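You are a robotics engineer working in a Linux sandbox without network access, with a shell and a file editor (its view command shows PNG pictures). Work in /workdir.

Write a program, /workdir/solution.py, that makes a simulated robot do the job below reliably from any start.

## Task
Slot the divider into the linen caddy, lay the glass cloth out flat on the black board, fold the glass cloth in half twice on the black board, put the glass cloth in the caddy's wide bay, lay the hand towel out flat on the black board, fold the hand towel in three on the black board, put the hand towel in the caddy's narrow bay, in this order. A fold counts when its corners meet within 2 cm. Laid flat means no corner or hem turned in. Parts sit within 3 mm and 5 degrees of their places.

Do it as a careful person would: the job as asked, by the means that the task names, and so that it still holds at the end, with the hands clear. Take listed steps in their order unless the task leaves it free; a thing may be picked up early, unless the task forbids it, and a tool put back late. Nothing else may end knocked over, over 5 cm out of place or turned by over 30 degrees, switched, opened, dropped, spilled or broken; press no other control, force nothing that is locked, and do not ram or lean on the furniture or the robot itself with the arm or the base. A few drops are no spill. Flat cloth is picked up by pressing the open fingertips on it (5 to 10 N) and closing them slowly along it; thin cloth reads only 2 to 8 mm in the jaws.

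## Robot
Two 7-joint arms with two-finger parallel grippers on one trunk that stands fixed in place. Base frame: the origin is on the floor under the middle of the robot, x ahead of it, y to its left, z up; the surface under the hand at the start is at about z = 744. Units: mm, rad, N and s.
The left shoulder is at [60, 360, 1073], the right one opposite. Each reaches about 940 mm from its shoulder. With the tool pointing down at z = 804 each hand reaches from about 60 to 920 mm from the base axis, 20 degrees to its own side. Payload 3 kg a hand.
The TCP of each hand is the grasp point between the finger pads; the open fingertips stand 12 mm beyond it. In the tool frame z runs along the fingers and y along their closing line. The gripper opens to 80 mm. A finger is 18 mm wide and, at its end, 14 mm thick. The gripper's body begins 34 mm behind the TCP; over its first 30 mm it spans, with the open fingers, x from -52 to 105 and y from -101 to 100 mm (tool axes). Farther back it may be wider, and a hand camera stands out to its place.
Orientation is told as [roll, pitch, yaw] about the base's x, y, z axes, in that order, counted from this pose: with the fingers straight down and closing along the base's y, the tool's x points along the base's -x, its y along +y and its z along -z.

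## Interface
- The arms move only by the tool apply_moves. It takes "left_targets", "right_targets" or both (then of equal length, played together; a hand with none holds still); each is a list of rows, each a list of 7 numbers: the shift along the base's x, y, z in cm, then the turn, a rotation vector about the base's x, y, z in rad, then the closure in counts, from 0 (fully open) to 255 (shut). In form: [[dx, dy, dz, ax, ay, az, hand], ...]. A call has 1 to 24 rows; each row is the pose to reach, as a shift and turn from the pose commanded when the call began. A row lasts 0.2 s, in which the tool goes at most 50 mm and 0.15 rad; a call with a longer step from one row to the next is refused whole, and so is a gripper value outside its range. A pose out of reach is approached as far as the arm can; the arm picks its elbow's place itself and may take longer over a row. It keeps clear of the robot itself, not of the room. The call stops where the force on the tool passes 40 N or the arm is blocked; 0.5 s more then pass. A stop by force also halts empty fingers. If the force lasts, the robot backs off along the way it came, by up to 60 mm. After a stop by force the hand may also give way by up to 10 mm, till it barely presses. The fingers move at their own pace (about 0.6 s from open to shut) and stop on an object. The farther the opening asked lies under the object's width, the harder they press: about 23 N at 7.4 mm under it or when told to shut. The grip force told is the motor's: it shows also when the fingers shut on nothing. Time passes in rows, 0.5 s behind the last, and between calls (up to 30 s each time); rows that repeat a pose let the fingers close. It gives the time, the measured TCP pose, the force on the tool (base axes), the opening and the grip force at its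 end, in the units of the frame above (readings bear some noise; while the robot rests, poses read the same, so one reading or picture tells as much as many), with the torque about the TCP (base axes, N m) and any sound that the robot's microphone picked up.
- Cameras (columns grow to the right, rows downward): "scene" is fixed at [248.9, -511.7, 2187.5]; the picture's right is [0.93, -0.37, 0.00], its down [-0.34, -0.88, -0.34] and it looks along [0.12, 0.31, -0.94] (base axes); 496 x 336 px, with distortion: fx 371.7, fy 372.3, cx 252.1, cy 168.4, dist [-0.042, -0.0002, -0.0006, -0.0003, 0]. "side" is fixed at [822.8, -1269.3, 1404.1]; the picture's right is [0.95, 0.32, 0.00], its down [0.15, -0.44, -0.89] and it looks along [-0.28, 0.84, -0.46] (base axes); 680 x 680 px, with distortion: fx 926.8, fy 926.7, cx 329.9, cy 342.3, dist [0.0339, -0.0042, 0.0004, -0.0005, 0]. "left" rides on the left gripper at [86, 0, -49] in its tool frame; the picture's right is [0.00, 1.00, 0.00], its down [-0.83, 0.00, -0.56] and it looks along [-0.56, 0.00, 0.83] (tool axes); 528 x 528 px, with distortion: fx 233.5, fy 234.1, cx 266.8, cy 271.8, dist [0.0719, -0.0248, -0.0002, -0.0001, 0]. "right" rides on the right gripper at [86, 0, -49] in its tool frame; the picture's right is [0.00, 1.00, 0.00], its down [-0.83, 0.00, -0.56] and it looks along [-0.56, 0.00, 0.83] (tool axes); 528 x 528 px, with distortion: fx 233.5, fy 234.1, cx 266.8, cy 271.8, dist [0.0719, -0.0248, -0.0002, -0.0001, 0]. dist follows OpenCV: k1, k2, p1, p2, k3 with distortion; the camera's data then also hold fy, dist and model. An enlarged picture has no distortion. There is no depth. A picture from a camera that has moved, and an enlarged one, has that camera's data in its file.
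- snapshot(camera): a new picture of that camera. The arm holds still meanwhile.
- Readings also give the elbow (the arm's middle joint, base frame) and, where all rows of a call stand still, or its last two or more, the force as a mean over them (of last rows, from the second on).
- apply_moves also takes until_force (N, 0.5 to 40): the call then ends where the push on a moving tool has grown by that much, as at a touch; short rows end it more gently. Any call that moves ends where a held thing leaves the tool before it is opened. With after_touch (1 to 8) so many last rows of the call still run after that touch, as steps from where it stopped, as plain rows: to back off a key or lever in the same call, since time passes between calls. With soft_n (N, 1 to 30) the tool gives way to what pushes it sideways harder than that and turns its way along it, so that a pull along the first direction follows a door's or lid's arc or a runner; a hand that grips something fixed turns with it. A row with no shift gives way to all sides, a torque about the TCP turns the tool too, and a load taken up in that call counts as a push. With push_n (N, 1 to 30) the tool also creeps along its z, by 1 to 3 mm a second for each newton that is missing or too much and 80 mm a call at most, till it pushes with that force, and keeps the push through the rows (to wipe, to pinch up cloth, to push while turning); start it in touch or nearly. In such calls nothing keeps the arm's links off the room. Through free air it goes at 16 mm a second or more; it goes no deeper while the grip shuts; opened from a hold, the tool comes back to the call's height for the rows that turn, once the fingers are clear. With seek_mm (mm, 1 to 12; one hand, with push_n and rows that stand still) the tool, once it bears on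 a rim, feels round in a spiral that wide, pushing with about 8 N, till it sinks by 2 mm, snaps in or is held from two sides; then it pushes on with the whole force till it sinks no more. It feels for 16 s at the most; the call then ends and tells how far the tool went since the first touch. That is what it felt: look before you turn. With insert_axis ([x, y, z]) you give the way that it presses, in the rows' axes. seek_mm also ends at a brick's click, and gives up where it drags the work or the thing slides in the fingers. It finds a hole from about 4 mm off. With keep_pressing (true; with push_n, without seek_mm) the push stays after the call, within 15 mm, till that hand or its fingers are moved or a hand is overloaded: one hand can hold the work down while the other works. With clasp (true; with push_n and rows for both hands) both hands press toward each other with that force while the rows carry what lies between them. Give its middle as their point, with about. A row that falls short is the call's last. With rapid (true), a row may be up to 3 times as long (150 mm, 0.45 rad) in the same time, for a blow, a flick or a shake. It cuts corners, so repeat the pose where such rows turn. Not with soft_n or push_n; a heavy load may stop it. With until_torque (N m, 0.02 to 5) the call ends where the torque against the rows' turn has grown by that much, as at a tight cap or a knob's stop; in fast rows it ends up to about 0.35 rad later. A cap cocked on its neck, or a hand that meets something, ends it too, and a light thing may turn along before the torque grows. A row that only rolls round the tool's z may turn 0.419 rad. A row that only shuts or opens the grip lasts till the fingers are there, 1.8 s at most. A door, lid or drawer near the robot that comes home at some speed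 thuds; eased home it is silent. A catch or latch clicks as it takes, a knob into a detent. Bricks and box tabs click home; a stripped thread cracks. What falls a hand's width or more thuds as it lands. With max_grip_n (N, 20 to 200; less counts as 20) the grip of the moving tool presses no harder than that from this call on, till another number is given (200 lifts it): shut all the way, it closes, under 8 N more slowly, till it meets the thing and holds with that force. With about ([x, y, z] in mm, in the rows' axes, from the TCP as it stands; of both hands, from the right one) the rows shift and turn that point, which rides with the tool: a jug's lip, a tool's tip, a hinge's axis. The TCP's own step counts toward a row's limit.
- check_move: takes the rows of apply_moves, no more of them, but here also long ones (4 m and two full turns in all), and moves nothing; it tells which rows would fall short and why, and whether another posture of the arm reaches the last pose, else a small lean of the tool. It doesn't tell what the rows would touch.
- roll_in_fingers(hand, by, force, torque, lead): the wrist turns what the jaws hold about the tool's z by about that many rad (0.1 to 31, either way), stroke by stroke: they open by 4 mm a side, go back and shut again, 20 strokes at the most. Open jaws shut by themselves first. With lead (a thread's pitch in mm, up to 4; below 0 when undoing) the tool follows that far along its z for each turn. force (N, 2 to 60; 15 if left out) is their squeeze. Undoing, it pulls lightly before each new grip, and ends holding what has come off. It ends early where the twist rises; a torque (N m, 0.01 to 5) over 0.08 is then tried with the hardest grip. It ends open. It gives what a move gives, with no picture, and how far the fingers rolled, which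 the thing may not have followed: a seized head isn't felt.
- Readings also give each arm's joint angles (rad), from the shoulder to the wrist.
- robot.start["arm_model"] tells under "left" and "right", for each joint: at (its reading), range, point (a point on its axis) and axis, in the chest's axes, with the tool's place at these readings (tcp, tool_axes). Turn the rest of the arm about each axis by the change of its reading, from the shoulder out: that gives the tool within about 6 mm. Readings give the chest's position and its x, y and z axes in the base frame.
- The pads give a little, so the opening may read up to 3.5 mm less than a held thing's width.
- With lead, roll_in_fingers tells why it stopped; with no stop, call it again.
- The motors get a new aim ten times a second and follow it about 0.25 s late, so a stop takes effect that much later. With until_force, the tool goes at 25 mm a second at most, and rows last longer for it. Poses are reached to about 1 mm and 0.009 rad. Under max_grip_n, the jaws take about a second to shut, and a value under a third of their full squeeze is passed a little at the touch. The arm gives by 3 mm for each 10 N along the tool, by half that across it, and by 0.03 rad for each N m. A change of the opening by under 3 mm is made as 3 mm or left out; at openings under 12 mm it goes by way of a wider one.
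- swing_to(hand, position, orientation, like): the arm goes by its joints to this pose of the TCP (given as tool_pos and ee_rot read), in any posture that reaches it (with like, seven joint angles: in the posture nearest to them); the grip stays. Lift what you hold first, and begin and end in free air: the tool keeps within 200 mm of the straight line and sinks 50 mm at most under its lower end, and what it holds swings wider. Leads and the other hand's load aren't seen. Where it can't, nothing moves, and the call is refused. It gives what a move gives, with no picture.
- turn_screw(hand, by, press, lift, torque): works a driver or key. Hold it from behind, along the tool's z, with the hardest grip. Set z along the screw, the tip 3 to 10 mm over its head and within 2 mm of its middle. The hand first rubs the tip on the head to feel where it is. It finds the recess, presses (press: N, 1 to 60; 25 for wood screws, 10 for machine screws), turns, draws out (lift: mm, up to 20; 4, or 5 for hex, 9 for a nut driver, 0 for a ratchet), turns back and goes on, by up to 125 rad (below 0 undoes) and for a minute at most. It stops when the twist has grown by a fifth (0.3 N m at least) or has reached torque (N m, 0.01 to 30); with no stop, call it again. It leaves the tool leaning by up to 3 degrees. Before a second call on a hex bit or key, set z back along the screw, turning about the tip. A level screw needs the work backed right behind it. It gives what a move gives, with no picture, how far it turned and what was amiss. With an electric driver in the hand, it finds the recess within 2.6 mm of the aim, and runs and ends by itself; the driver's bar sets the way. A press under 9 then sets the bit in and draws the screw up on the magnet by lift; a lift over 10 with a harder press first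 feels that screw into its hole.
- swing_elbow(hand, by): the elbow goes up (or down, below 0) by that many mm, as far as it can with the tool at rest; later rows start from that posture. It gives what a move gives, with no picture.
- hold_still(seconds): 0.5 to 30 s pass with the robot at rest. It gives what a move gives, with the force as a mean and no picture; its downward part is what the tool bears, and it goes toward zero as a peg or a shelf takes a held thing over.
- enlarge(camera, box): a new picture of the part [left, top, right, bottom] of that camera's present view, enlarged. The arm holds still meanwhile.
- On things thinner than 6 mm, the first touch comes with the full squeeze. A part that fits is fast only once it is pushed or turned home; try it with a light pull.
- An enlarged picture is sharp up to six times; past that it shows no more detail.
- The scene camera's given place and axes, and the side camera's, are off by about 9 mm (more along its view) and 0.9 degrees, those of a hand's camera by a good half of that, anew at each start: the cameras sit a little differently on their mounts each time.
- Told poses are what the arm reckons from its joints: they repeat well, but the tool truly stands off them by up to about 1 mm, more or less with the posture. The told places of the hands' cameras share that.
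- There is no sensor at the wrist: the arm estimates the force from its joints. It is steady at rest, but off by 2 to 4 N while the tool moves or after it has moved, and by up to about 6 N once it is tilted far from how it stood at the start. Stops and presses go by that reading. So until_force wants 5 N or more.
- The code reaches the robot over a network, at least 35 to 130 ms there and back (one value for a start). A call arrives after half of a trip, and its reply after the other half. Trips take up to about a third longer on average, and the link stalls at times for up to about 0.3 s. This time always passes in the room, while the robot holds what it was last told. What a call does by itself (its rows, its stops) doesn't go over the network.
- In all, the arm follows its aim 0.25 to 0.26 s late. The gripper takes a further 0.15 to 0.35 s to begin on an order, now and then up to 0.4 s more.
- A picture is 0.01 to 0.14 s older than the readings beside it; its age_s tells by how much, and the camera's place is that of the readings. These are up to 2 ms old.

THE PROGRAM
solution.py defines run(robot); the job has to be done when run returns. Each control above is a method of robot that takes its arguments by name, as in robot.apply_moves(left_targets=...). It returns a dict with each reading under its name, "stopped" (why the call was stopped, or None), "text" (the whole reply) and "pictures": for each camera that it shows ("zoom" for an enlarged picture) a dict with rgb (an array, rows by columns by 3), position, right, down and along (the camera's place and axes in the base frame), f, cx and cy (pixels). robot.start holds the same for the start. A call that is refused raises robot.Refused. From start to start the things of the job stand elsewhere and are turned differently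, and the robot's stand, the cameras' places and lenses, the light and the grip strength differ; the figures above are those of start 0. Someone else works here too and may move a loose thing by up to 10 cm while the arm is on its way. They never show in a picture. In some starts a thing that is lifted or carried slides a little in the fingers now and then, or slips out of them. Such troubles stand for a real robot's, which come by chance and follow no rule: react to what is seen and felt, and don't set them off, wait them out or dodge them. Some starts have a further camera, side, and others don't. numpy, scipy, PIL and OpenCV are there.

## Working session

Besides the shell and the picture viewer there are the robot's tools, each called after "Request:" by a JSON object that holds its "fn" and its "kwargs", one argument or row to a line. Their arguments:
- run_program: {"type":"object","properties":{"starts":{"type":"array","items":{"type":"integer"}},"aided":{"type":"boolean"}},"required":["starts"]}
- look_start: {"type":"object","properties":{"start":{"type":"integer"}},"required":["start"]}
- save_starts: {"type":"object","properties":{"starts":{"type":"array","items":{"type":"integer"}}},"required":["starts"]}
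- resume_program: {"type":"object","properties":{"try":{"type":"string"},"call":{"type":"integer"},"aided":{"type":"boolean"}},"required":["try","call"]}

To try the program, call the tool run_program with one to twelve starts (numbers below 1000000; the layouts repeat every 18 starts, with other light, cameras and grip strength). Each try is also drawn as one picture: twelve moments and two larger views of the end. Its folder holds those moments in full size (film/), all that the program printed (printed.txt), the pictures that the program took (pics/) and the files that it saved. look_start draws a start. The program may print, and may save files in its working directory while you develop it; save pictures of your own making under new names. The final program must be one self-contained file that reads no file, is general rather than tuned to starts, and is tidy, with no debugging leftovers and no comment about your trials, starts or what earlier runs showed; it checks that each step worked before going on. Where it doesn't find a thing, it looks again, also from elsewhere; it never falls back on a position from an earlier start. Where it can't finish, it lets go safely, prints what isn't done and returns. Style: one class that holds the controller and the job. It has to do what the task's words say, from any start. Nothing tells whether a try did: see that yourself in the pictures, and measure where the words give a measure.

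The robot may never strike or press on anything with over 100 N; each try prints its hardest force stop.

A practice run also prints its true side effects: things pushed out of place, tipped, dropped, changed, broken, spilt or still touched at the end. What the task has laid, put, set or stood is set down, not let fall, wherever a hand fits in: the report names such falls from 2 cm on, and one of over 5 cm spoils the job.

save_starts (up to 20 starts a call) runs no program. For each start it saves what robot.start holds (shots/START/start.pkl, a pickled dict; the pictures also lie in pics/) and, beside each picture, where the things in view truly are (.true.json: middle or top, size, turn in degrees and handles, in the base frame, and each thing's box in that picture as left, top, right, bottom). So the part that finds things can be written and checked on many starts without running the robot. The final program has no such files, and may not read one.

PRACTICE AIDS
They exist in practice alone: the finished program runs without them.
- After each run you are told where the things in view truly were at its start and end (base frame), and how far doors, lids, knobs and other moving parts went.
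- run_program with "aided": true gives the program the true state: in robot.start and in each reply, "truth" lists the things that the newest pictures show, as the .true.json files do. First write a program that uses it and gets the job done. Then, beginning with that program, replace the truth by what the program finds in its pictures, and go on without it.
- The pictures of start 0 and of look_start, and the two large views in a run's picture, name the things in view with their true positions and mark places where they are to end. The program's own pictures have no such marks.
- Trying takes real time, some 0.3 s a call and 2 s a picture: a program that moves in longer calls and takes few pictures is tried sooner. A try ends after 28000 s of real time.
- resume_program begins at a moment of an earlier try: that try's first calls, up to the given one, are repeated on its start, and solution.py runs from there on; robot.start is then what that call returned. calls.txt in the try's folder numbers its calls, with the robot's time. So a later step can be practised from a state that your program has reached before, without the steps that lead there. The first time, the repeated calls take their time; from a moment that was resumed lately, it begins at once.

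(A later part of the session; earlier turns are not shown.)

```bash
cd /workdir && cat src/a_head.py src/b1_view.py src/b2_cloth.py
```

```text
"""Fit a linen caddy's divider, then spread, fold and stow a glass cloth and a hand towel.

Lengths are in mm, angles in rad, places in the robot's base frame.
"""
from collections import namedtuple
from itertools import combinations, product, takewhile

import cv2
import numpy as np
from scipy import ndimage
from scipy.optimize import least_squares
from scipy.spatial.transform import Rotation

STEPS = ("slot the divider into the caddy", "lay the glass cloth out flat", "fold the glass cloth in half twice",
         "put the glass cloth in the wide bay", "lay the hand towel out flat", "fold the hand towel in three",
         "put the hand towel in the narrow bay")

HANDS = ("left", "right")
SIDE = {"left": 1.0, "right": -1.0}
OTHER = {"left": "right", "right": "left"}
TOOL_DOWN = np.diag([-1.0, 1.0, -1.0])
UP = np.array([0.0, 0.0, 1.0])
ROUND = np.array([[np.cos(k * np.pi / 8), np.sin(k * np.pi / 8)] for k in range(16)])

# The arm.
UPPER_ARM, FOREARM, WRIST_OFFSET, HAND_LENGTH = 326.6, 392.8, 88.0, 207.0
WRIST_FAR, WRIST_NEAR, WRIST_OUT = 709.0, 205.0, 145.0
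YAW_RANGE = (-3.45, 1.9)                # of the left tool against its arm; mirrored on the right
FINGERTIP = 12.0                        # beyond the TCP
FINGER = 14.0                           # thick
GIVE = 0.3                              # mm for each N along the tool
CAMERA_MOUNT = np.array([86.0, 0.0, -48.0])
FINGER_ROW, PALM_ROW = 0.22, 0.68       # a hand's own parts show below these slopes in its picture
HAND_SPHERES = np.array([[0, 0, -250, 50], [0, 0, -200, 50], [0, 0, -150, 48], [0, 0, -110, 50], [0, 0, -65, 36],
                         [42, -42, -130, 32], [-38, 0, -95, 24], [0, 40, -65, 36], [0, -40, -65, 36],
                         [0, 76, -65, 34], [0, -76, -65, 34], [88, 0, -55, 28], [0, 18, -5, 18], [0, -18, -5, 18]], float)
UNDERSIDE = np.array([[x, y, -34.0] for x in (-52, -10, 34) for y in np.linspace(-101, 101, 15)]
                     + [[x, y, -34.0] for x in (66, 86, 105) for y in (-22, 0, 22)])    # of gripper and camera

# The workplace.
BOARD_Z, TABLE_Z = 744.0, 740.0
RIM_Z, CADDY_FLOOR_Z, CADDY_WALL = 795.0, 746.0, 8.0
CADDY_SIZE = np.array([306.0, 374.0])
SLOT_OFFSET = 23.0                      # from the caddy's middle
DIVIDER_SIZE, DIVIDER_HEIGHT = np.array([288.0, 12.0]), 52.0

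# Handling.
TRAVEL_Z = 890.0
BETWEEN_HANDS = np.array([520.0, 0.0])   # where both hands work best together
ARM_GAP = 22.0                          # kept between the arms
HEM_INSET = 12.0                        # a corner is pinched so far along its hem
DOUBLE_INSETS = (31.0, 28.0)            # and so far on a doubled cloth, from its crease and from its loose side
HEM_SLACK = 1.5                         # each hand gives so much, as a taut hem snaps aside when let go
HEM_LIP = 29.0                          # the strip along a pinched hem that stands upright in the fingers
HEM_FOOT = 15.0                         # how far that strip stands out under the fingertips
FOLD_PULL = {2: 12.0, 3: 8.0, 4: 3.0}   # how far ahead of an evenly falling way a fold needs the hands, by its layers
RUN_UP = 100.0                          # a hanging cloth starts so far behind the place of its free end
NEAREST_X = 215.0                       # and no nearer to the trunk than this
DOUBLE_BITE = 38.0                      # so much is taken of two hems at once
HEM_TILT, HEM_DROP = 0.54, 22.0         # a turned hem is let go by hands that lean so far, from so high
WAD = 9.0                               # a hem that holds the fingers farther apart is crumpled
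SKIM = (0.45, 0.25)                     # the finger beside one hem, or several, aims so high over the board
RIDGE = 60.0                            # so much of a folded cloth's end is pinched up to carry it
HEM_FLAP = 23.0                         # so much of two hems is doubled over in the fingers
STROKE = 68.0                           # so far one finger strokes away from the other
PINCH_PUSH = 7.5                        # N
HANDS_APART = 135.0                     # along a divider that one hand passes to the other
DIVIDER_BITE = 13.0                     # the TCP under the divider's top

# A cloth: its sides, how thick one layer is, how much of a hem the fingers take, and its layers once folded.
Cloth = namedtuple("Cloth", "name long short layer bite layers")
GLASS_CLOTH = Cloth("glass cloth", 427.0, 309.0, 2.0, 26.0, 4)
HAND_TOWEL = Cloth("hand towel", 354.0, 244.0, 3.7, 27.0, 3)

# A tool pose: TCP, turn about the vertical, opening, and lean (a rotation vector; None: as reach needs).
Pose = namedtuple("Pose", "at yaw opening lean", defaults=(None, None, None))

# A tip of a cloth's outline: its place, the ways along its two edges, the angle between these, how much
# it looks like a corner that lies open, how much is missing of such a corner, and how often it has been tried.
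Tip = namedtuple("Tip", "at edges angle square blunt misses", defaults=(0.0, 0.0))

# A planned hang: how awkward it is, the tips, their nips and poses, the stages up and down, the place with its
# first side toward the held hem, and whether the cloth is turned over.
Hang = namedtuple("Hang", "cost tips nips poses up down place flips")

# A planned fold: how awkward it is, the corners that move, their nips and poses, the stages that lift them,
# the arch that follows, the corners that stay, the footprint and the layers that result, and the hands
# that have to take two loose corners at once.
Fold = namedtuple("Fold", "cost near nips poses up arch far after layers loose")

# A planned carry of a folded cloth: how awkward it is, the packet with its first side toward the end that is
# held, the nip and its pose, the stages that lift it, and the direction and yaw with which it is laid down.
Carry = namedtuple("Carry", "cost packet nips poses up way yaw")


class Trouble(Exception):
    """A step did not work."""


def unit(v):
    v = np.asarray(v, float)
    return v / max(np.linalg.norm(v), 1e-9)


def heading(angle):
    return np.array([np.cos(angle), np.sin(angle)])


def angle_of(v):
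    return float(np.arctan2(v[1], v[0]))


def normal_of(v):
    return np.array([-v[1], v[0]])


def wrap(angle, period=2 * np.pi):
    return (angle + period / 2) % period - period / 2


def count_near(places, xy):
    return sum(np.linalg.norm(place - xy) < 60 for place in places)


def loft(cloth, layers):
    """How high so many layers of a cloth lie when nothing presses them."""
    return (1.8 * layers - 0.6) * cloth.layer


def at_height(xy, z):
    return np.array([xy[0], xy[1], z], float)


def turn(vector):
    return cv2.Rodrigues(np.asarray(vector, float))[0]


def turn_between(first, second):
    return Rotation.from_matrix(second @ first.T).as_rotvec()


def tool_axes(yaw, lean):
    return turn(lean) @ turn(yaw * UP) @ TOOL_DOWN


def lean_toward(way):
    """The lean that points the fingers toward a level direction, by as many rad as that is long."""
    return at_height(-normal_of(way), 0.0)


def fingertips(pose):
    return pose.at + FINGERTIP * tool_axes(pose.yaw, pose.lean)[:, 2]


class Nip(namedtuple("Nip", "at closing opening dip cost astride stacked", defaults=(0.0, 0.0, False, False))):
    """A way to pinch cloth: where, along what line and from what opening the fingers close, by what angle the
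    finger behind dips under the one ahead, how much less it is liked than the best way, whether both
    fingers stand beside the cloth, and whether they have to take several hems at once."""

    @staticmethod
    def at_edge(at, inward, bite, thickness, gap=9.0):
        """One finger on the cloth and one beside it, which turns the edge up between them."""
        return Nip(at + (bite - gap) / 2 * inward, inward, bite + gap, (thickness + 1) / (bite + gap + FINGER))

    def fingers(self):
        return self.at + np.outer((1, -1), self.closing) * (self.opening + FINGER) / 2


class Arch(namedtuple("Arch", "goals way rise pull yaws peek")):
    """The way of two hands over a fold: where the fingertips end, the direction, the height, the yaws, and by
    how much the hands lean on the way so as to see ahead."""

    def moved(self, shifts):
        """The arch with its two goals shifted, but as far apart as before."""
        left, right = (self.goals[hand] + at_height(shift, 0.0) for hand, shift in zip(HANDS, shifts))
        half = unit(left - right) * np.linalg.norm(self.goals["left"] - self.goals["right"]) / 2
        return self._replace(goals={hand: (left + right) / 2 + SIDE[hand] * half for hand in HANDS})


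class Frame(namedtuple("Frame", "middle yaw size")):
    """A level rectangle: its middle, the direction of its first side, and its two side lengths."""

    @property
    def axes(self):
        return np.array([heading(self.yaw), normal_of(heading(self.yaw))])

    def world(self, local):
        return self.middle + np.asarray(local, float) @ self.axes

    def local(self, xy):
        return (np.asarray(xy, float)[..., :2] - self.middle) @ self.axes.T

    def corners(self):
        return self.world(np.array([[-1, -1], [1, -1], [1, 1], [-1, 1]]) * self.size / 2)

    def outside(self, xy):
        """How far points lie outside the rectangle; below 0 inside."""
        return np.max(np.abs(self.local(xy)) - self.size / 2, axis=-1)

    def facing(self, yaw):
        """The same rectangle with the first side nearest to a direction."""
        quarters = round(wrap(yaw - self.yaw) / (np.pi / 2))
        return Frame(self.middle, wrap(self.yaw + quarters * np.pi / 2), self.size[::-1] if quarters % 2 else self.size)

    @staticmethod
    def through(corners):
        """The rectangle that comes nearest to four corners, given in the order of its own."""
        first, second = np.array([[-1, 1, 1, -1], [-1, -1, 1, 1]]) @ corners / 2
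        return Frame(corners.mean(axis=0), angle_of(first - normal_of(second)), np.linalg.norm([first, second], axis=1))

    @staticmethod
    def around(points, yaw=0.0):
        middle, size, degrees = cv2.minAreaRect(np.asarray(points, np.float32))
        return Frame(np.array(middle), np.radians(degrees), np.array(size)).facing(yaw)


class View:
    """A picture with its camera.

    mount corrects a hand camera's told place (shift and turn, in its own axes); gain scales the colours.
    """

    def __init__(self, picture, mount=None, gain=1.0):
        self.picture, self.gain = picture, gain
        self.last_row = np.inf if mount is None else FINGER_ROW
        self.eye = np.array(picture["position"], float)
        self.axes = np.array([picture["right"], picture["down"], picture["along"]], float).T
        if mount is not None:
            self.eye = self.eye + self.axes @ mount[:3]
            self.axes = self.axes @ turn(mount[3:])
        self.focal = np.array([picture["f"], picture.get("fy") or picture["f"]], float)
        self.centre = np.array([picture["cx"], picture["cy"]], float)
        self.lens = np.zeros(5) if picture.get("dist") is None else np.array(picture["dist"], float)

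    @property
    def rgb(self):
        return (self.picture["rgb"] * self.gain).astype(np.float32)

    @property
    def size(self):
        return np.array(self.picture["rgb"].shape[1::-1])

    def distort(self, ideal):
        k1, k2, p1, p2, k3 = self.lens
        x, y = ideal[..., 0], ideal[..., 1]
        r2 = np.minimum(x * x + y * y, 3.0)
        gain = 1 + r2 * (k1 + r2 * (k2 + r2 * k3))
        return np.stack([x * gain + 2 * p1 * x * y + p2 * (r2 + 2 * x * x),
                         y * gain + p1 * (r2 + 2 * y * y) + 2 * p2 * x * y], -1)

    def ideal(self, xy, z):
        xy = np.asarray(xy, float)
        seen = (xy - self.eye[:2]) @ self.axes[:2] + (np.asarray(z, float) - self.eye[2])[..., None] * self.axes[2]
        return seen[..., :2] / np.maximum(seen[..., 2:], 1.0)

    def pixels(self, xy, z):
        return self.distort(self.ideal(xy, z)) * self.focal + self.centre

    def shows(self, xy, z):
        """Whether points are in the picture, clear of the hand's own fingers."""
        ideal = self.ideal(xy, z)
        pixels = self.distort(ideal) * self.focal + self.centre
        inside = np.all((pixels >= 1) & (pixels <= self.size - 2), axis=-1)
        return inside & (ideal[..., 1] < self.last_row)

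    def on_level(self, pixels, z):
        """Where the rays of pixels meet a height."""
        bent = (np.asarray(pixels, float) - self.centre) / self.focal
        ideal = bent
        for _ in range(6):
            ideal = ideal + bent - self.distort(ideal)
        rays = ideal @ self.axes[:, :2].T + self.axes[:, 2]
        return self.eye[:2] + rays[..., :2] * ((z - self.eye[2]) / rays[..., 2])[..., None]

    def colours(self, xy, z):
        """The colours at a grid of points."""
        pixels = self.pixels(xy, z).astype(np.float32)
        return cv2.remap(self.rgb, pixels, None, cv2.INTER_LINEAR, borderMode=cv2.BORDER_REPLICATE)


class Plan:
    """A picture redrawn to scale as it falls on a level plane; rows run along x, columns along y."""

    def __init__(self, view, middle, reach, z, step):
        self.step, self.origin = step, np.asarray(middle[:2], float) - reach
        ticks = np.arange(0, 2 * reach, step)
        self.xy = self.origin + np.stack(np.meshgrid(ticks, ticks, indexing="ij"), -1)
        self.seen = view.shows(self.xy, z)
        self.rgb = view.colours(self.xy, z)


def greenness(rgb):
    return (rgb[..., 1] - np.maximum(rgb[..., 0], 0.5 * (rgb[..., 0] + rgb[..., 2]))) / (rgb[..., 1] + 8)


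def is_green(rgb):
    return (greenness(rgb) > 0.1) & (rgb[..., 2] < 1.2 * rgb[..., 1])


def is_grey(rgb):
    return (np.ptp(rgb, axis=-1) < 0.3 * rgb.max(axis=-1) + 2) & (greenness(rgb) < 0.06)


def is_wood(rgb):
    red, green, blue = np.moveaxis(rgb, -1, 0)
    return (red > 1.08 * green) & (green > 1.04 * blue) & (red > 1.25 * blue + 4)


def redness(rgb):
    return (rgb[..., 0] - rgb[..., 1]) / (rgb[..., 0] + 8)


def disc(radius):
    return cv2.getStructuringElement(cv2.MORPH_ELLIPSE, (2 * radius + 1, 2 * radius + 1))


def opened(mask, radius):
    return cv2.morphologyEx(mask.astype(np.uint8), cv2.MORPH_OPEN, disc(radius)) > 0


def closed(mask, radius):
    return cv2.morphologyEx(mask.astype(np.uint8), cv2.MORPH_CLOSE, disc(radius)) > 0


def largest(mask):
    labels, count = ndimage.label(mask)
    return labels == 1 + np.argmax(np.bincount(labels.ravel())[1:]) if count else mask


# How a box-shaped thing stands out: the height of its top, the shade that changes at its edge, and a test
# of the colours just inside and just outside that edge.
Looks = namedtuple("Looks", "top shade parts")
BOARD_LOOKS = Looks(BOARD_Z, lambda c: c[..., 1], lambda inner, outer: is_grey(inner) & is_green(outer))
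CADDY_LOOKS = Looks(RIM_Z, lambda c: c[..., 0] - 0.5 * c[..., 2],
                    lambda inner, outer: is_wood(inner) & (inner[..., 0] > 85)
                    & (~is_wood(outer) | (outer[..., 0] < 0.6 * inner[..., 0])))
DIVIDER_LOOKS = Looks(TABLE_Z + DIVIDER_HEIGHT, lambda c: c[..., 1] - 0.8 * c[..., 0],
< truncated lines 338-401 >
...1.0)]), first,
                          loss="soft_l1", f_scale=1.5, x_scale=(1, 1, 0.01)).x
        frame = Frame(x[:2], x[2], frame.size)
    support = np.zeros((2, 2), int)
    for (_, _, axis, sign), misfit in zip(edges, misfits(x)):
        support[axis, int(sign > 0)] = np.sum(np.abs(misfit) < 3)
    return frame, support


def divider_seen(view, table, caddy, z):
    """The outline of the long, dark brown thing as it falls on a height; None if the view doesn't show it."""
    plan = Plan(view, view.eye, 2.2 * (view.eye[2] - z), z, (view.eye[2] - z) / 200)
    rgb = cv2.GaussianBlur(plan.rgb, (0, 0), 1.0)
    rosy = (rgb[..., 0] + 3) * (rgb[..., 2] + 3) > 0.985 * (rgb[..., 1] + 3) ** 2
    clear = np.min([caddy.outside(view.eye[:2] + (plan.xy - view.eye[:2]) * (view.eye[2] - level) / (view.eye[2] - z))
                    for level in (TABLE_Z, RIM_Z)], axis=0) > 6
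    brown = (rosy | clear) & (redness(rgb) > 0.065) & (redness(rgb) < 0.42) & plan.seen & (table.outside(plan.xy) < 0)
    labels, _ = ndimage.label(closed(opened(closed(brown, 1), 2), 3))
    for label in np.argsort(-np.bincount(labels.ravel())[1:])[:4]:
        points = plan.xy[labels == label + 1]
        frame = Frame(points.mean(axis=0), angle_of(np.linalg.eigh(np.cov(points.T))[1][:, 1]), None)
        along, across = frame.local(points).T
        size = np.array([np.ptp(along), len(points) * plan.step ** 2 / np.ptp(along)])
        if size[0] > 100 and across.std() < 35:
            return Frame(frame.world(((along.min() + along.max()) / 2, 0)), frame.yaw, size)
    return None


def slot_side(view, caddy):
    """On which side of the caddy's middle its end walls bear the ribs of the slot."""
    def contrast(side):
        local = np.stack(np.meshgrid((caddy.size[0] / 2 - CADDY_WALL - np.array([3, 5, 7])) * [[1], [-1]],
                                     side * SLOT_OFFSET + np.arange(-17, 18), indexing="ij"), -1)
        return view.colours(caddy.world(local), RIM_Z - 4)[..., 0].std(axis=1).sum()

    return max((1, -1), key=contrast)


def survey(view):
    """Rough places of the table, the board and the caddy in a wide view; None for what isn't seen."""
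    plan = Plan(view, (600, -200), 1100, BOARD_Z, 5.0)
    rgb = cv2.GaussianBlur(plan.rgb, (0, 0), 1.0)
    labels, _ = ndimage.label(opened(is_green(rgb) & plan.seen, 2))
    areas = np.bincount(labels.ravel())
    green = (labels > 0) & (areas[labels] > max(800, 0.15 * areas[1:].max(initial=0)))
    if not green.any():
        return None, None, None
    table = Frame.around(plan.xy[green])
    on_table = plan.seen & (table.outside(plan.xy) < -10)
    dark = rgb.mean(axis=-1) < 1.15 * np.median(rgb[green][:, 1])
    found = []
    for mask in (is_grey(rgb) & dark, is_wood(rgb)):
        mask = largest(opened(closed(mask & on_table, 1), 12))
        found.append(Frame.around(plan.xy[mask], table.yaw) if mask.sum() > 1200 else None)
    return table, *found


def tint_of(views, board):
    """The gains that make the black board neutral in one camera's views."""
    grid = board.world(np.stack(np.meshgrid(*np.outer(board.size, np.linspace(-0.35, 0.35, 30))), -1))
    colour = np.median(np.vstack([view.colours(grid, BOARD_Z)[view.shows(grid, BOARD_Z)] for view in views]), axis=0)
    return colour.mean() / colour


def calibrate(shots, board, mounts, tints):
    """Fit the board and the hand cameras' mounts to the board's edges in shots of (hand, picture).

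    Returns the board, the mounts and the typical misfit in pixels.
    """
    scale = np.array([5.0, 5.0, 5.0, 0.01, 0.01, 0.01])

    def unpack(x):
        return Frame(x[:2], x[2], x[3:5]), {"left": x[5:11] * scale, "right": x[11:17] * scale}

    def misfit(x):
        frame, mount = unpack(x)
        parts = [side_misfit(View(picture, mount[hand]), pixels, z, frame, axis, sign) / 0.4
                 for hand, picture, pixels, z, axis, sign in edges]
        return np.concatenate(parts + [x[5:], (x[:5] - first[:5]) / 100])

    x = first = np.concatenate([board.middle, [board.yaw], board.size, mounts["left"] / scale, mounts["right"] / scale])
    for reach in (70.0, 12.0, 4.0):
        edges = [(hand, picture, *edge) for hand, picture in shots
                 for edge in box_edges(View(picture, mounts[hand], tints[hand]), board, reach, BOARD_LOOKS)]
        x = least_squares(misfit, x, loss="soft_l1" if reach > 20 else "cauchy", f_scale=2.0, x_scale="jac", max_nfev=25).x
        board, mounts = unpack(x)
    return board, mounts, 0.4 * float(np.median(np.abs(misfit(x))))


def prism_mask(view, frame, low, high):
    """The pixels that a box with this footprint covers."""
    rim = np.vstack([points for _, _, points, _ in frame_sides(frame, 15.0, 0.0)])
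    pixels = np.vstack([view.pixels(rim, z) for z in (low, high)])
    hull = cv2.convexHull(np.clip(pixels, -20000, 20000).round().astype(np.int32))
    return cv2.fillConvexPoly(np.zeros(view.size[::-1], np.uint8), hull, 1) > 0


def cloth_likeness(rgb, cloth):
    """For each pixel, above 0 where it has the cloth's colours; the table's green is taken to read 100."""
    red, green, blue = np.moveaxis(rgb, -1, 0)
    if cloth is HAND_TOWEL:
        return (blue - np.maximum(red, green)) / (blue + 12) - 0.2
    scarlet = (red - green - 2 * np.abs(green - blue)) / (red + 12)
    pale = np.minimum((red + green) / 200 - 0.92, 3 * (0.24 - np.ptp(rgb, axis=-1) / (rgb.max(axis=-1) + 1)))
    pale = np.minimum(pale, 3 * (0.12 - greenness(rgb)))
    return np.maximum(np.maximum(scarlet - 0.25, pale), np.minimum(red / 100 - 0.9, scarlet))


def cloth_shade(rgb, cloth):
    """A shade that drops sharply from the cloth to the board, in light and in shadow."""
    if cloth is HAND_TOWEL:
        return 1.5 * cloth_likeness(rgb, cloth)
    return np.log(rgb[..., 0] + 8) + 0.6 * np.maximum(redness(rgb) - 0.1, 0)


def hem_seen(view, cloth, board, expected, outward, lines, reach=90.0):
    """How far beyond a point the cloth's outermost edge lies, on those of some lines beside it that show one."""
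    ticks = np.arange(-reach, reach + 1)
    grid = expected[:2] + ticks[:, None, None] * outward + lines
    colours = cv2.blur(view.colours(grid, expected[2]), (3, 2))
    seen = view.shows(grid, expected[2]) & (board.outside(grid) < 18)
    shade = cloth_shade(colours, cloth)
    inner, outer = np.minimum(shade[2:-6], shade[:-8]), np.maximum(shade[6:-2], shade[8:])
    edges = (inner > np.maximum(outer + 0.17, 0)) & seen[:-8] & seen[8:] & seen[len(seen) // 2] & ~is_green(colours[:-8])
    return [ticks[np.flatnonzero(line)[-1] + 2] for line in edges.T if line.any()]


def corner_seen(view, cloth, board, expected, ways):
    """How far a corner of the cloth lies from a point, in the two directions that lead out of the cloth; nan if unseen."""
    def edge(outward, along, lines):
        found = hem_seen(view, cloth, board, expected, outward, np.outer(lines, along))
        return np.median(found) if len(found) > 5 else np.nan

    ahead = edge(*ways, np.arange(-50.0, 0.0))
    return np.array([ahead, np.nan if np.isnan(ahead) else edge(*ways[::-1], ahead + np.arange(-20.0, -4.0))])


def trace_edge(view, start, end, z, slack):
    """Follow the plainest edge that leads from within slack of one place to within slack of another.

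    Returns its points, 3 mm apart, and for each whether an edge shows there.
    """
    along = unit(end - start)
    runs, offsets = np.arange(0, np.linalg.norm(end - start)), np.arange(-45.0, 46.0)
    grid = start + runs[:, None, None] * along + offsets[:, None] * normal_of(along)
    slope = np.abs(ndimage.gaussian_filter(np.log(view.colours(grid, z)[..., 2] + 8), (2.0, 1.0), order=(0, 1)))[::3]
    cost = -np.minimum(slope / 0.03, 1) - 0.3 * np.minimum(slope / 0.2, 1)
    cost[[0, -1]] += 1000 * (np.abs(offsets) > slack)
    total, steps = cost[0], []
    for row in cost[1:]:
        options = np.stack([np.r_[np.inf, total[:-1]] + 0.12, total, np.r_[total[1:], np.inf] + 0.12])
        steps.append(options.argmin(axis=0) - 1)
        total = options.min(axis=0) + row
    path = [int(np.argmin(total))]
    for step in steps[::-1]:
        path.append(path[-1] + step[path[-1]])
    cells = np.arange(len(path)), path[::-1]
    return grid[::3][cells], slope[cells] > 0.018


class Outline:
    """The outline of a lying cloth, anticlockwise in steps of 1 mm."""

    def __init__(self, view, pixels, z, whole):
        points = view.on_level(pixels, z)
        area = cv2.contourArea(points.astype(np.float32), oriented=True)
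        loop = np.vstack([points, points[:1]])[::1 if area > 0 else -1]
        run = np.concatenate([[0], np.cumsum(np.linalg.norm(np.diff(loop, axis=0), axis=1))])
        self.points = np.stack([np.interp(np.arange(0, run[-1]), run, loop[:, k]) for k in (0, 1)], -1)
        self.view, self.z, self.area, self.whole = view, z, abs(area), whole
        moments = cv2.moments(self.points.astype(np.float32))
        self.middle = np.array([moments["m10"], moments["m01"]]) / moments["m00"]

    @staticmethod
    def find(view, cloth, table, caddy, layers=1):
        """The cloth's outline on the table or in the caddy; None if the view doesn't show it."""
        likeness = cloth_likeness(cv2.GaussianBlur(view.rgb, (0, 0), 0.7), cloth)
        allowed = prism_mask(view, table._replace(size=table.size - 10), TABLE_Z, TABLE_Z)
        likeness -= 0.18 * (cloth is GLASS_CLOTH) * prism_mask(view, caddy._replace(size=caddy.size + 10), TABLE_Z, RIM_Z)
        height, width = allowed.shape
        last_row = min(view.centre[1] + view.last_row * view.focal[1], height)
        allowed[int(last_row):] = False
        likeness = cv2.resize(np.where(allowed, likeness, -0.3).astype(np.float32), None, fx=2, fy=2)
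        mask = largest(opened(ndimage.binary_fill_holes(closed(opened(likeness > 0, 1), 3)), 2))
        if mask.sum() < 300:
            return None
        contour = max(cv2.findContours(mask.astype(np.uint8), cv2.RETR_EXTERNAL, cv2.CHAIN_APPROX_NONE)[0], key=len)
        pixels = ndimage.gaussian_filter1d(contour[:, 0] / 2 - 0.25, 1.5, axis=0, mode="wrap")
        whole = bool(np.all((pixels > 2) & (pixels < (width - 3, last_row - 3))))
        outline = Outline(view, pixels, BOARD_Z + 0.85 * loft(cloth, layers), whole)
        return outline if outline.area > 5000 else None

    def is_oblong(self, cloth):
        return self.area > 0.74 * cloth.long * cloth.short

    def edges_shown(self, view, cloth):
        """For each point of the outline that is in another view, whether the cloth ends near it there too."""
        along = np.roll(self.points, -8, axis=0) - np.roll(self.points, 8, axis=0)
        grid = self.points[:, None] + np.array([[0.7], [-0.7]]) * normal_of(along.T).T[:, None]
        colours = cv2.blur(view.colours(grid, self.z), (1, 9))
        inner, outer = cloth_shade(colours, cloth).T
        return ((inner > outer + 0.17) & ~is_green(colours[:, 0]))[view.shows(grid, self.z).all(axis=1)]

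    def edge(self, index, way, length):
        """The line that fits the outline on one side of a point: a point, its direction, the worst misfit."""
        part = self.points[(index + way * np.arange(length // 5, length)) % len(self.points)]
        middle = part.mean(axis=0)
        along = np.linalg.svd(part - middle, full_matrices=False)[2][0]
        along = along * np.sign(along @ (part[-1] - part[0]))
        return middle, along, float(np.abs((part - middle) @ normal_of(along)).max())

    def wedge(self, index, length):
        """The wedge of two lines at a point: its apex, directions, angle and how far the outline falls short of it."""
        (first, one, rough_one), (second, two, rough_two) = self.edge(index, -1, length), self.edge(index, 1, length)
        angle = float(np.arccos(np.clip(one @ two, -1, 1)))
        if not 0.7 < angle < 2.3:
            return self.points[index], (one, two), angle, np.inf
        apex = first + one * np.linalg.solve(np.array([one, -two]).T, second - first)[0]
        return apex, (one, two), angle, max(np.linalg.norm(self.points - apex, axis=1).min(), 1.5 * rough_one, 1.5 * rough_two)

    def tips(self, oblong):
        """The outline's points; an open corner is square, between straight hems, and but in an oblong outline sharp."""
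        def bend(span):
            back, ahead = self.points - np.roll(self.points, span, 0), np.roll(self.points, -span, 0) - self.points
            return wrap(np.arctan2(*ahead.T[::-1]) - np.arctan2(*back.T[::-1]))

        sharp = bend(6) + bend(14) + bend(30)
        tips = []
        for index in np.flatnonzero((sharp == ndimage.maximum_filter1d(sharp, 51, mode="wrap")) & (sharp > 1.8)):
            apex, edges, angle, blunt = self.wedge(index, 28)
            wide = [unit(self.points[(index + way * 50) % len(self.points)] - self.points[index]) for way in (-1, 1)]
            spread = float(np.arccos(np.clip(wide[0] @ wide[1], -1, 1)))
            square = float(np.exp(-((angle - np.pi / 2) / 0.3) ** 2 - ((spread - np.pi / 2) / 0.3) ** 2
                                  - (max(blunt - 1.8, 0) / 1.5) ** 2))
            tips.append(Tip(apex, edges, spread, square) if square > 0.4 else Tip(self.points[index], wide, spread, square))
            apex, edges, angle, blunt = self.wedge(index, 90)
            if oblong and square <= 0.4 and blunt < 18 and abs(angle - np.pi / 2) < 0.4:
                tips[-1] = Tip(apex, edges, angle, 0.8 - blunt / 50, max(np.linalg.norm(self.points - apex, axis=1).min() - 3, 0))
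        return tips

    def span(self, xy, way, reach=60):
        """From where to where the cloth extends along a line through a point in it, over a finger's width."""
        offsets = self.points - xy
        along = (offsets @ way)[(np.abs(offsets @ normal_of(way)) < 10) & (np.abs(offsets @ way) < reach)]
        if (along < 0).sum() < 16 or (along > 0).sum() < 16:
            return -reach, reach
        return along.min(), along.max()

    def corners(self, yaw):
        """The four corners of a roughly oblong cloth, in the order of a Frame's, and how blunt the worst is."""
        frame = Frame.around(self.points, yaw)
        corners, worst = [], 0.0
        for way in Frame(np.zeros(2), frame.yaw, np.ones(2)).corners():
            index = int(np.argmax(self.points @ way))
            apex = self.wedge(index, 55)[0]
            blunt = np.linalg.norm(self.points - apex, axis=1).min()
            corners.append(apex if blunt < 25 else self.points[index])
            worst = max(worst, blunt)
        return np.array(corners), float(worst)

    def strays(self, corners):
        """How far the outline strays from the straight lines between corners."""
        ring = corners.astype(np.float32)
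        return max(abs(cv2.pointPolygonTest(ring, (float(x), float(y)), True)) for x, y in self.points[::4])


def side_lengths(corners):
    return np.linalg.norm(np.roll(corners, -1, axis=0) - corners, axis=1)
```

```bash
cd /workdir && cat src/c_motion.py src/d_look.py
```

```text
class LinenJob:
    """The controller and the job."""

    def __init__(self, robot):
        self.robot = robot
        self.state = robot.start
        chest = np.array(robot.start["chest position"])
        self.shoulder = {h: chest + robot.start["arm_model"][h]["point"][0] for h in HANDS}
        self.opening = {h: 80.0 for h in HANDS}
        self.sunk = {h: 0.0 for h in HANDS}
        self.mount = {h: np.zeros(6) for h in HANDS}
        self.tint = {}
        self.held = []
        self.arm_room = ARM_GAP
        self.table = self.board = self.caddy = self.slot = self.heap = None

    # ------------------------------------------------------------------ arm geometry

    def tcp(self, hand):
        return np.array(self.state[hand + "_tool_pos"], float)

    def axes(self, hand):
        return Rotation.from_euler("xyz", self.state[hand + "_ee_rot"]).as_matrix() @ TOOL_DOWN

    def width(self, hand):
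        return float(self.state[hand + "_width"])

    def force(self, hand):
        return np.array(self.state[hand + "_force"], float)

    def push(self, hand):
        return -self.force(hand) @ self.axes(hand)[:, 2]

    def bearing(self, hand, at):
        return angle_of(np.asarray(at)[:2] - self.shoulder[hand][:2])

    def pose(self, hand):
        """The present pose, with the yaw counted within the wrist's range."""
        at, axes = self.tcp(hand), self.axes(hand)
        cross = np.cross(-UP, axes[:, 2])
        lean = unit(cross) * np.arctan2(np.linalg.norm(cross), -axes[2, 2])
        yaw = angle_of((turn(-lean) @ axes @ TOOL_DOWN)[:, 0])
        middle = self.bearing(hand, at) + SIDE[hand] * np.mean(YAW_RANGE)
        return Pose(at, middle + wrap(yaw - middle), self.opening[hand], lean)

    def yaws(self, hand, at, yaw, period=np.pi):
        """Those of the equivalent yaws that the wrist can take at a place."""
        bearing = self.bearing(hand, at)
        options = bearing + wrap(yaw - bearing, period) + period * np.arange(-2, 3)
        return [y for y in options if YAW_RANGE[0] <= SIDE[hand] * (y - bearing) <= YAW_RANGE[1]]

    def needed_lean(self, hand, at):
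        """The least outward lean of the fingers with which a place is reached; None if there is none."""
        offset = np.asarray(at) - self.shoulder[hand]
        tilt = np.linspace(-0.7, 1.3, 401)
        out = np.hypot(*offset[:2]) - HAND_LENGTH * np.sin(tilt) - WRIST_OFFSET * np.cos(tilt)
        up = offset[2] + HAND_LENGTH * np.cos(tilt) - WRIST_OFFSET * np.sin(tilt)
        span = np.hypot(out, up)
        fits = tilt[(span <= WRIST_FAR) & (span >= WRIST_NEAR) & (out >= WRIST_OUT)]
        return float(fits[np.argmin(np.abs(fits))]) if len(fits) else None

    def lean_for(self, hand, at):
        tilt = self.needed_lean(hand, at)
        if tilt is None:
            raise Trouble("a place is out of the %s hand's reach" % hand)
        return lean_toward(heading(self.bearing(hand, at)) * tilt)

    def wrist(self, hand, at, along):
        """Where the wrist is, from the shoulder, with the TCP at a place and the fingers along a direction."""
        offset = at - HAND_LENGTH * along - self.shoulder[hand]
        return offset - WRIST_OFFSET * unit(offset - (offset @ along) * along)

    def reaches(self, hand, pose):
        wrist = self.wrist(hand, pose.at, tool_axes(pose.yaw, pose.lean)[:, 2])
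        twist = SIDE[hand] * (pose.yaw - self.bearing(hand, pose.at))
        return (WRIST_NEAR <= np.linalg.norm(wrist) <= WRIST_FAR and np.hypot(*wrist[:2]) >= WRIST_OUT
                and YAW_RANGE[0] <= twist <= YAW_RANGE[1])

    def clears(self, pose):
        """Whether gripper and camera keep off the table and the caddy in a pose."""
        under = pose.at + UNDERSIDE @ tool_axes(pose.yaw, pose.lean).T
        return bool(np.all(under[:, 2] > np.where(self.caddy.outside(under) < 6, RIM_Z + 1.5, BOARD_Z + 9)))

    def fitted(self, hand, point, yaw, lean, axis):
        """The pose with the fingertips at a point that leans about an axis no further than it must; or None."""
        for tilt in np.outer(np.arange(33) * 0.04, (1, -1)).ravel()[1:]:
            leaning = lean + tilt * axis
            pose = Pose(point - FINGERTIP * tool_axes(yaw, leaning)[:, 2], yaw, None, leaning)
            if self.reaches(hand, pose) and self.clears(pose):
                return pose
        return None

    def stance(self, points, yaws, dips=None, lean=0.0):
        """Poses that bring the fingertips of one hand or both to points; None if there are none.

        Hands that come close lean apart. With dips, a hand leans by these along its closing line and by no more.
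        """
        best = None
        for splay in np.arange(5) * 0.08:
            poses = {}
            for hand, point in points.items():
                wish = lean + lean_toward(splay * unit(points.get(OTHER[hand], point) - point))
                axis = lean_toward(heading(yaws[hand] if dips else self.bearing(hand, point)))
                poses[hand] = self.fitted(hand, point, yaws[hand], (wish @ axis) * axis + dips[hand] if dips else wish, axis)
                if poses[hand] is None:
                    return best
            spare = np.inf if len(poses) == 1 else self.arm_gap(poses) - self.arm_room
            if spare > max(30 - 100 * splay, 0):
                return poses
            best = best or (poses if spare > 0 else None)
        return best

    def arm_spheres(self, hand, pose):
        """Spheres (x, y, z, radius) that cover forearm, wrist, gripper and camera in a pose."""
        lean = self.lean_for(hand, pose.at) if pose.lean is None else pose.lean
        axes, shoulder = tool_axes(pose.yaw, lean), self.shoulder[hand]
        wrist = self.wrist(hand, pose.at, axes[:, 2])
        span, ahead = np.linalg.norm(wrist), unit(wrist)
        foot = (UPPER_ARM ** 2 - FOREARM ** 2 + span ** 2) / (2 * span)
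        elbow = foot * ahead + np.sqrt(max(UPPER_ARM ** 2 - foot ** 2, 0)) * unit(UP - ahead[2] * ahead)
        plate = at_height(unit(normal_of(ahead)), 0.0)
        links = [[*(shoulder + wrist + t * (elbow - wrist) + aside * plate), radius]
                 for t, aside, radius in ((0, 0, 58), (0, 80, 50), (0.17, 75, 48), (0.35, 55, 48), (0.45, 0, 60),
                                          (0.63, 0, 65), (0.8, 0, 80), (1, 0, 100))]
        return np.vstack([links, np.c_[pose.at + HAND_SPHERES[:, :3] @ axes.T, HAND_SPHERES[:, 3]]])

    def arm_gap(self, poses):
        """The clearance between the two arms in these poses."""
        a, b = (self.arm_spheres(hand, poses[hand]) for hand in HANDS)
        return float((np.linalg.norm(a[:, None, :3] - b[None, :, :3], axis=2) - a[:, None, 3] - b[None, :, 3]).min())

    # ------------------------------------------------------------------ moving

    def apply(self, rows, **options):
        """Play rows of (TCP, tool axes, opening) for one hand or both."""
        for hand, poses in rows.items():
            axes = self.axes(hand)
            origin = self.tcp(hand) + self.sunk[hand] * axes[:, 2]
            options[hand + "_targets"] = [
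                [*((at - origin) / 10).tolist(), *turn_between(axes, aim).tolist(), int(round(255 * (1 - gap / 80)))]
                for at, aim, gap in poses]
        self.state = self.robot.apply_moves(**options)
        for hand, poses in rows.items():
            self.opening[hand] = poses[-1][2]
            self.sunk[hand] = GIVE * max(self.push(hand), 0) * ("push_n" in options and not self.state["stopped"])
        return self.state["stopped"]

    def leg(self, hand, start, end, count):
        """Rows that lead from one pose to the next."""
        rest = start.lean - self.lean_for(hand, start.at) if end.lean is None else None
        rows = []
        for t in np.arange(count + 1) / count:
            at = start.at + t * (end.at - start.at)
            if end.lean is None:
                lean = self.lean_for(hand, at) + (1 - t) * rest
            else:
                lean = start.lean + t * (end.lean - start.lean)
            rows.append((at, tool_axes(start.yaw + t * (end.yaw - start.yaw), lean), end.opening))
        return rows, end._replace(lean=lean)

    def move(self, stages, pace=44.0, **options):
        """Lead hands through stages of {hand: pose}, at so many mm a row. Returns why it stopped, if it did."""
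        rapid = pace > 46
        turn_pace = 0.36 if rapid else 0.135
        now = {hand: self.pose(hand) for hand in stages[0]}
        rows = {hand: [] for hand in now}
        for stage in stages:
            goals = {hand: Pose(now[hand].at if goal.at is None else np.asarray(goal.at, float),
                                now[hand].yaw if goal.yaw is None else goal.yaw,
                                now[hand].opening if goal.opening is None else goal.opening, goal.lean)
                     for hand, goal in stage.items()}
            count = max(1, *(int(np.ceil(np.linalg.norm(goals[h].at - now[h].at) / pace)) for h in now))
            while True:
                legs = {hand: self.leg(hand, now[hand], goals[hand], count) for hand in now}
                widest = max(np.linalg.norm(turn_between(a[1], b[1]))
                             for part, _ in legs.values() for a, b in zip(part, part[1:]))
                if widest <= turn_pace:
                    break
                count = max(count + 1, int(count * widest / turn_pace))
            for hand, (part, now[hand]) in legs.items():
                rows[hand] += part[1:]
        if rapid:
            options["rapid"] = True
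        return self.play(rows, **options)

    def play(self, rows, **options):
        """Play any number of rows; two hands whose arms meet lean apart and go on. Returns why it stopped, if it did."""
        splays = 3 * (len(rows) > 1)
        while all(rows.values()):
            stopped = self.apply({hand: rows[hand][:24] for hand in rows}, **options)
            misses = np.max([[np.linalg.norm(self.tcp(hand) - at) for at, _, _ in rows[hand][:24]] for hand in rows], axis=0)
            reached = 24 if misses[-1] < 12 else np.argmin(misses)
            rows = {hand: rows[hand][reached:] for hand in rows}
            if splays and (stopped or reached < 24) and "other arm" in self.state["text"]:
                splays -= 1
                self.log("SPLAY", reached)
                for hand in rows:
                    tilt = turn(lean_toward(0.1 * unit((self.tcp(OTHER[hand]) - self.tcp(hand))[:2])))
                    here = self.tcp(hand), self.axes(hand), self.opening[hand]
                    rows[hand] = [(at, tilt @ axes, gap) for at, axes, gap in [here] + rows[hand]]
            elif stopped or not reached:
                return stopped or "fell short"
        return None

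    def go(self, stages, pace=44.0):
        """A move that has to arrive."""
        stopped = self.move(stages, pace)
        if stopped:
            raise Trouble("a move ended early: %s" % stopped)

    def in_place(self, hand, openings, lean=np.zeros(3)):
        """Rows in which a hand stays where it is, but for leaning further and working its fingers."""
        return [(self.tcp(hand) + self.sunk[hand] * self.axes(hand)[:, 2], turn(lean) @ self.axes(hand), gap) for gap in openings]

    def grip(self, hands, openings, **options):
        return self.apply({hand: self.in_place(hand, openings) for hand in hands}, **options)

    def rest_pose(self, hand):
        at = at_height(self.shoulder[hand][:2] + 400 * heading(0.75 * SIDE[hand]), 1080)
        return Pose(at, 0.0, 80.0, np.zeros(3))

    def camera_pose(self, hand, eye, yaw, tilt):
        """The pose that puts a hand's camera at a place, the fingers tilted back under it by an angle."""
        lean = lean_toward(-heading(yaw) * tilt)
        return Pose(eye - tool_axes(yaw, lean) @ CAMERA_MOUNT, yaw, 80.0, lean)

    def route_gap(self, stages):
        """The least clearance between the arms on the way through pairs of poses."""
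        return min(self.arm_gap({h: Pose(*(p + t * (q - p) for p, q in zip(a[h], b[h]))) for h in HANDS})
                   for a, b in zip(stages, stages[1:]) for t in np.linspace(0, 1, 10))

    def travel(self, goals):
        """Take empty hands to poses by way of free air; a hand without one is parked. Returns why it stopped, if it did."""
        def shifted(poses, apart):
            across = at_height(unit((poses["left"].at - poses["right"].at)[:2]), 0.0)
            moved = {}
            for hand, pose in poses.items():
                pose = pose._replace(at=at_height(pose.at, max(pose.at[2], TRAVEL_Z)))
                aside = pose._replace(at=pose.at + SIDE[hand] * apart * across)
                moved[hand] = aside if self.reaches(hand, aside) else pose
            return moved

        def parked(hand, pose):
            rest = self.rest_pose(hand)
            return rest._replace(yaw=self.bearing(hand, rest.at) + pose.yaw - self.bearing(hand, pose.at))

        self.untwist()
        goals = {hand: goals.get(hand) or self.rest_pose(hand) for hand in HANDS}
        now = {hand: self.pose(hand) for hand in HANDS}
        first, last, out, back = shifted(now, 0), shifted(goals, 0), shifted(now, 90), shifted(goals, 90)
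        detours = [[], [back], [out], [out, back]] + [[{**first, h: back[h]}, back] for h in HANDS]
        detours.append([out] + [{h: parked(h, poses[h]) for h in HANDS} for poses in (now, goals)] + [back])
        wanted = min(50, self.arm_gap(first) - 3, self.arm_gap(last) - 3)
        detour = next((d for d in detours if self.route_gap([first, *d, last]) > wanted), detours[-1])
        stages = [first] * int(min(p.at[2] for p in now.values()) < TRAVEL_Z - 30) + detour + [last]
        stages += [goals] * int(min(p.at[2] for p in goals.values()) < TRAVEL_Z)
        return self.move(stages, 100.0)

    def untwist(self):
        """Bring back an elbow that has swung aside or a wrist that has turned over, where the hand is in free air."""
        for hand in HANDS:
            pose, angles = self.pose(hand), self.state[hand + "_joint angles"]
            ahead = heading(self.bearing(hand, pose.at))
            elbow = self.state[hand + "_elbow"] - self.shoulder[hand]
            aside = elbow[:2] @ normal_of(unit(self.wrist(hand, pose.at, self.axes(hand)[:, 2])[:2]))
            if pose.at[2] > BOARD_Z + 100 and (abs(aside) > 110 or abs(angles[2]) > 1.0 or abs(angles[4]) > 1.4):
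                base = -SIDE[hand] * angle_of(ahead)
                like = [base, np.arctan2(elbow[:2] @ ahead, elbow[2]) - 0.255, 0.0, angles[3], 0.0, abs(angles[5]),
                        base + SIDE[hand] * pose.yaw]
                upright = Rotation.from_matrix(tool_axes(pose.yaw, self.lean_for(hand, pose.at)) @ TOOL_DOWN)
                self.log("untwist", hand, aside, angles)
                try:
                    self.state = self.robot.swing_to(hand=hand, position=pose.at.tolist(), like=[float(a) for a in like],
                                                     orientation=upright.as_euler("xyz").tolist())
                except self.robot.Refused:
                    self.log("UNTWIST REFUSED")
                    continue
                self.log("untwisted", self.state[hand + "_joint angles"])

    # ------------------------------------------------------------------ looking

    def picture(self, camera):
        """A new view, its colours scaled so that the board is neutral and the table's green reads 100."""
        view = View(self.robot.snapshot(camera=camera)["pictures"][camera], self.mount.get(camera), self.tint.get(camera, 1.0))
        if self.tint:
            rgb = view.rgb
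            top = is_green(cv2.blur(rgb, (5, 5))) & prism_mask(view, self.table, TABLE_Z, TABLE_Z)
            if top.sum() > 200:
                view.gain = view.gain * 100 / np.percentile(rgb[top][:, 1], 60)
        return view

    def enlarged(self, camera, view, points, z, margin):
        """A closer view of the part of a view that holds these points."""
        pixels = np.vstack([view.pixels(points + margin * heading(a), z) for a in np.arange(8) * np.pi / 4])
        box = np.concatenate([np.clip(pixels.min(axis=0), 0, view.size), np.clip(pixels.max(axis=0), 0, view.size)])
        reply = self.robot.enlarge(camera=camera, box=[int(v) for v in box])
        return View(reply["pictures"]["zoom"], self.mount.get(camera), view.gain)

    def view_pose(self, hand, target, height, twists=(0.0, 0.5, -0.5)):
        """A pose from which a hand's camera looks down on a place, and how far it has to stand off."""
        bearing = self.bearing(hand, target)
        for back in (0, -40, 40, -80, 80, -120, 120, -160, 160, 200, 240, 280, 320, 360, 400, 450, 500, 600):
            for tilt in (0.35, 0.2, 0.05):
                for yaw in bearing - SIDE[hand] * np.array(twists):
                    eye = target - heading(yaw) * height * np.tan(0.37 - tilt) - heading(bearing) * back
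                    aside = back * np.cos(yaw - bearing) / height
                    pose = self.camera_pose(hand, at_height(eye, BOARD_Z + height), yaw, tilt - 0.8 * np.arctan(aside))
                    if self.reaches(hand, pose):
                        return pose, float(np.linalg.norm(eye - target))
        raise Trouble("no view of a place from the %s hand" % hand)

    def look(self, hand, target, height, twists=(0.0, 0.5, -0.5)):
        self.travel({hand: self.view_pose(hand, target, height, twists)[0]})
        return self.picture(hand)

    def overview(self):
        self.travel({})
        return self.picture("scene")

    def find_workplace(self):
        """Find table, board and caddy, and true up the hand cameras on the board's edges."""
        scene = self.overview()
        self.table, rough, self.caddy = survey(scene)
        for hand, place in (("right", (550, -350)), ("right", (550, -650)), ("left", (550, 100))):
            if rough is None or self.caddy is None:
                table, board, caddy = survey(self.look(hand, np.array(place), 560))
                self.table, rough, self.caddy = self.table or table, rough or board, self.caddy or caddy
        if rough is None or self.caddy is None:
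            raise Trouble("the board or the caddy isn't seen")
        shots = [(hand, self.robot.start["pictures"][hand]) for hand in HANDS]
        for hand, offset, height, twist in (("left", (0, 0), 430, 0.0), ("left", (-170, 170), 230, 1.2),
                                            ("left", (60, 190), 260, -1.0), ("right", (0, 0), 430, 0.0),
                                            ("right", (-170, 130), 220, 1.4), ("right", (170, -170), 220, 2.4),
                                            ("right", (170, -170), 220, -1.2)):
            shots.append((hand, self.look(hand, rough.world(offset), height, (twist,)).picture))
        self.tint = {hand: tint_of([View(p, self.mount[hand]) for h, p in shots if h == hand], rough) for hand in HANDS}
        self.tint["scene"] = tint_of([scene], rough)
        self.board, self.mount, misfit = calibrate(shots, rough, self.mount, self.tint)
        self.log("calibrated", self.board, misfit, self.tint)
        if misfit > 1:
            raise Trouble("the board's edges aren't seen clearly")
        shift = self.board.corners()[2] - rough.corners()[2]
        self.table = self.table._replace(middle=self.table.middle + shift, yaw=self.board.yaw)
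        self.caddy = self.squared(self.caddy._replace(middle=self.caddy.middle + shift))

    @staticmethod
    def squared(caddy):
        """A rough footprint of the caddy with its true size, the first side along the slot."""
        return caddy.facing(caddy.yaw + np.pi / 2 * np.argmin(caddy.size))._replace(size=CADDY_SIZE)

    def level(self, xy, margin=0.0):
        """The height of what lies under the highest of some points."""
        return BOARD_Z if np.min(self.board.outside(xy)) < margin else TABLE_Z

    def hand_for(self, xy):
        return min(HANDS, key=lambda hand: np.linalg.norm(xy - self.shoulder[hand][:2]))

    def above(self, hand, frame, z, yaw=None):
        """The pose over a thing's middle with the jaws across its first side, as near to a yaw as can be."""
        yaw = self.bearing(hand, frame.middle) - 0.5 * SIDE[hand] if yaw is None else yaw
        at = at_height(frame.middle, z)
        return Pose(at, min(self.yaws(hand, at, frame.yaw), key=lambda y: abs(y - yaw)), 80.0, self.lean_for(hand, at))

    def look_along(self, hand, frame):
        """A view from over a thing's first axis that shows both its ends."""
        pose = self.above(hand, frame, RIM_Z + 270)
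        at = pose.at - at_height(50 * heading(pose.yaw), 0.0)
        self.travel({hand: pose._replace(at=at, lean=self.lean_for(hand, at))})
        return self.picture(hand)

    def find_caddy(self):
        """Measure the caddy from straight above; returns the view."""
        for attempt in range(5):
            view = self.look_along(self.hand_for(self.caddy.middle), self.caddy)
            caddy, support = fit_box(view, self.caddy, (110.0, 40.0, 10.0, 4.0), CADDY_LOOKS)
            self.log("caddy", caddy, support.tolist())
            moved = np.linalg.norm(caddy.middle - self.caddy.middle)
            if support.max(axis=1).min() >= 10:
                self.caddy = caddy
                if moved < 25 and (support.min() >= 6 or attempt > 1):
                    return view
            else:
                self.caddy = self.squared(survey(self.overview())[2] or self.caddy)
        raise Trouble("the caddy isn't seen clearly")

    def find_cloth(self, cloth, near=None, height=470.0, layers=1):
        """The cloth's outline, seen from above by a hand; it is sought near a place first, then everywhere."""
        places = [near, None] + [self.table.world((x, y)) for y in (450, 0, -450) for x in (-120, 120)]
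        for place in places[near is None:]:
            if place is None:
                rough = Outline.find(self.overview(), cloth, self.table, self.caddy)
                if rough is None:
                    continue
                place = rough.middle
            for rise in (0.0, 50.0, 90.0):
                hand = min(HANDS, key=lambda h: self.view_pose(h, place, height + rise)[1]
                           + 0.05 * np.linalg.norm(place - self.shoulder[h][:2]))
                view = self.look(hand, place, height + rise)
                outline = Outline.find(view, cloth, self.table, self.caddy, layers)
                other = Outline.find(view, HAND_TOWEL, self.table, self.caddy) if cloth is GLASS_CLOTH else None
                if other and (other.whole or self.heap is None):
                    self.heap = Frame.around(other.points)
                if outline is None:
                    break
                place = Frame.around(outline.points).middle
                if outline.whole:
                    close = self.enlarged(hand, view, outline.points, BOARD_Z, 25.0)
                    return Outline.find(close, cloth, self.table, self.caddy, layers) or outline
        raise Trouble("the %s isn't seen" % cloth.name)
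```

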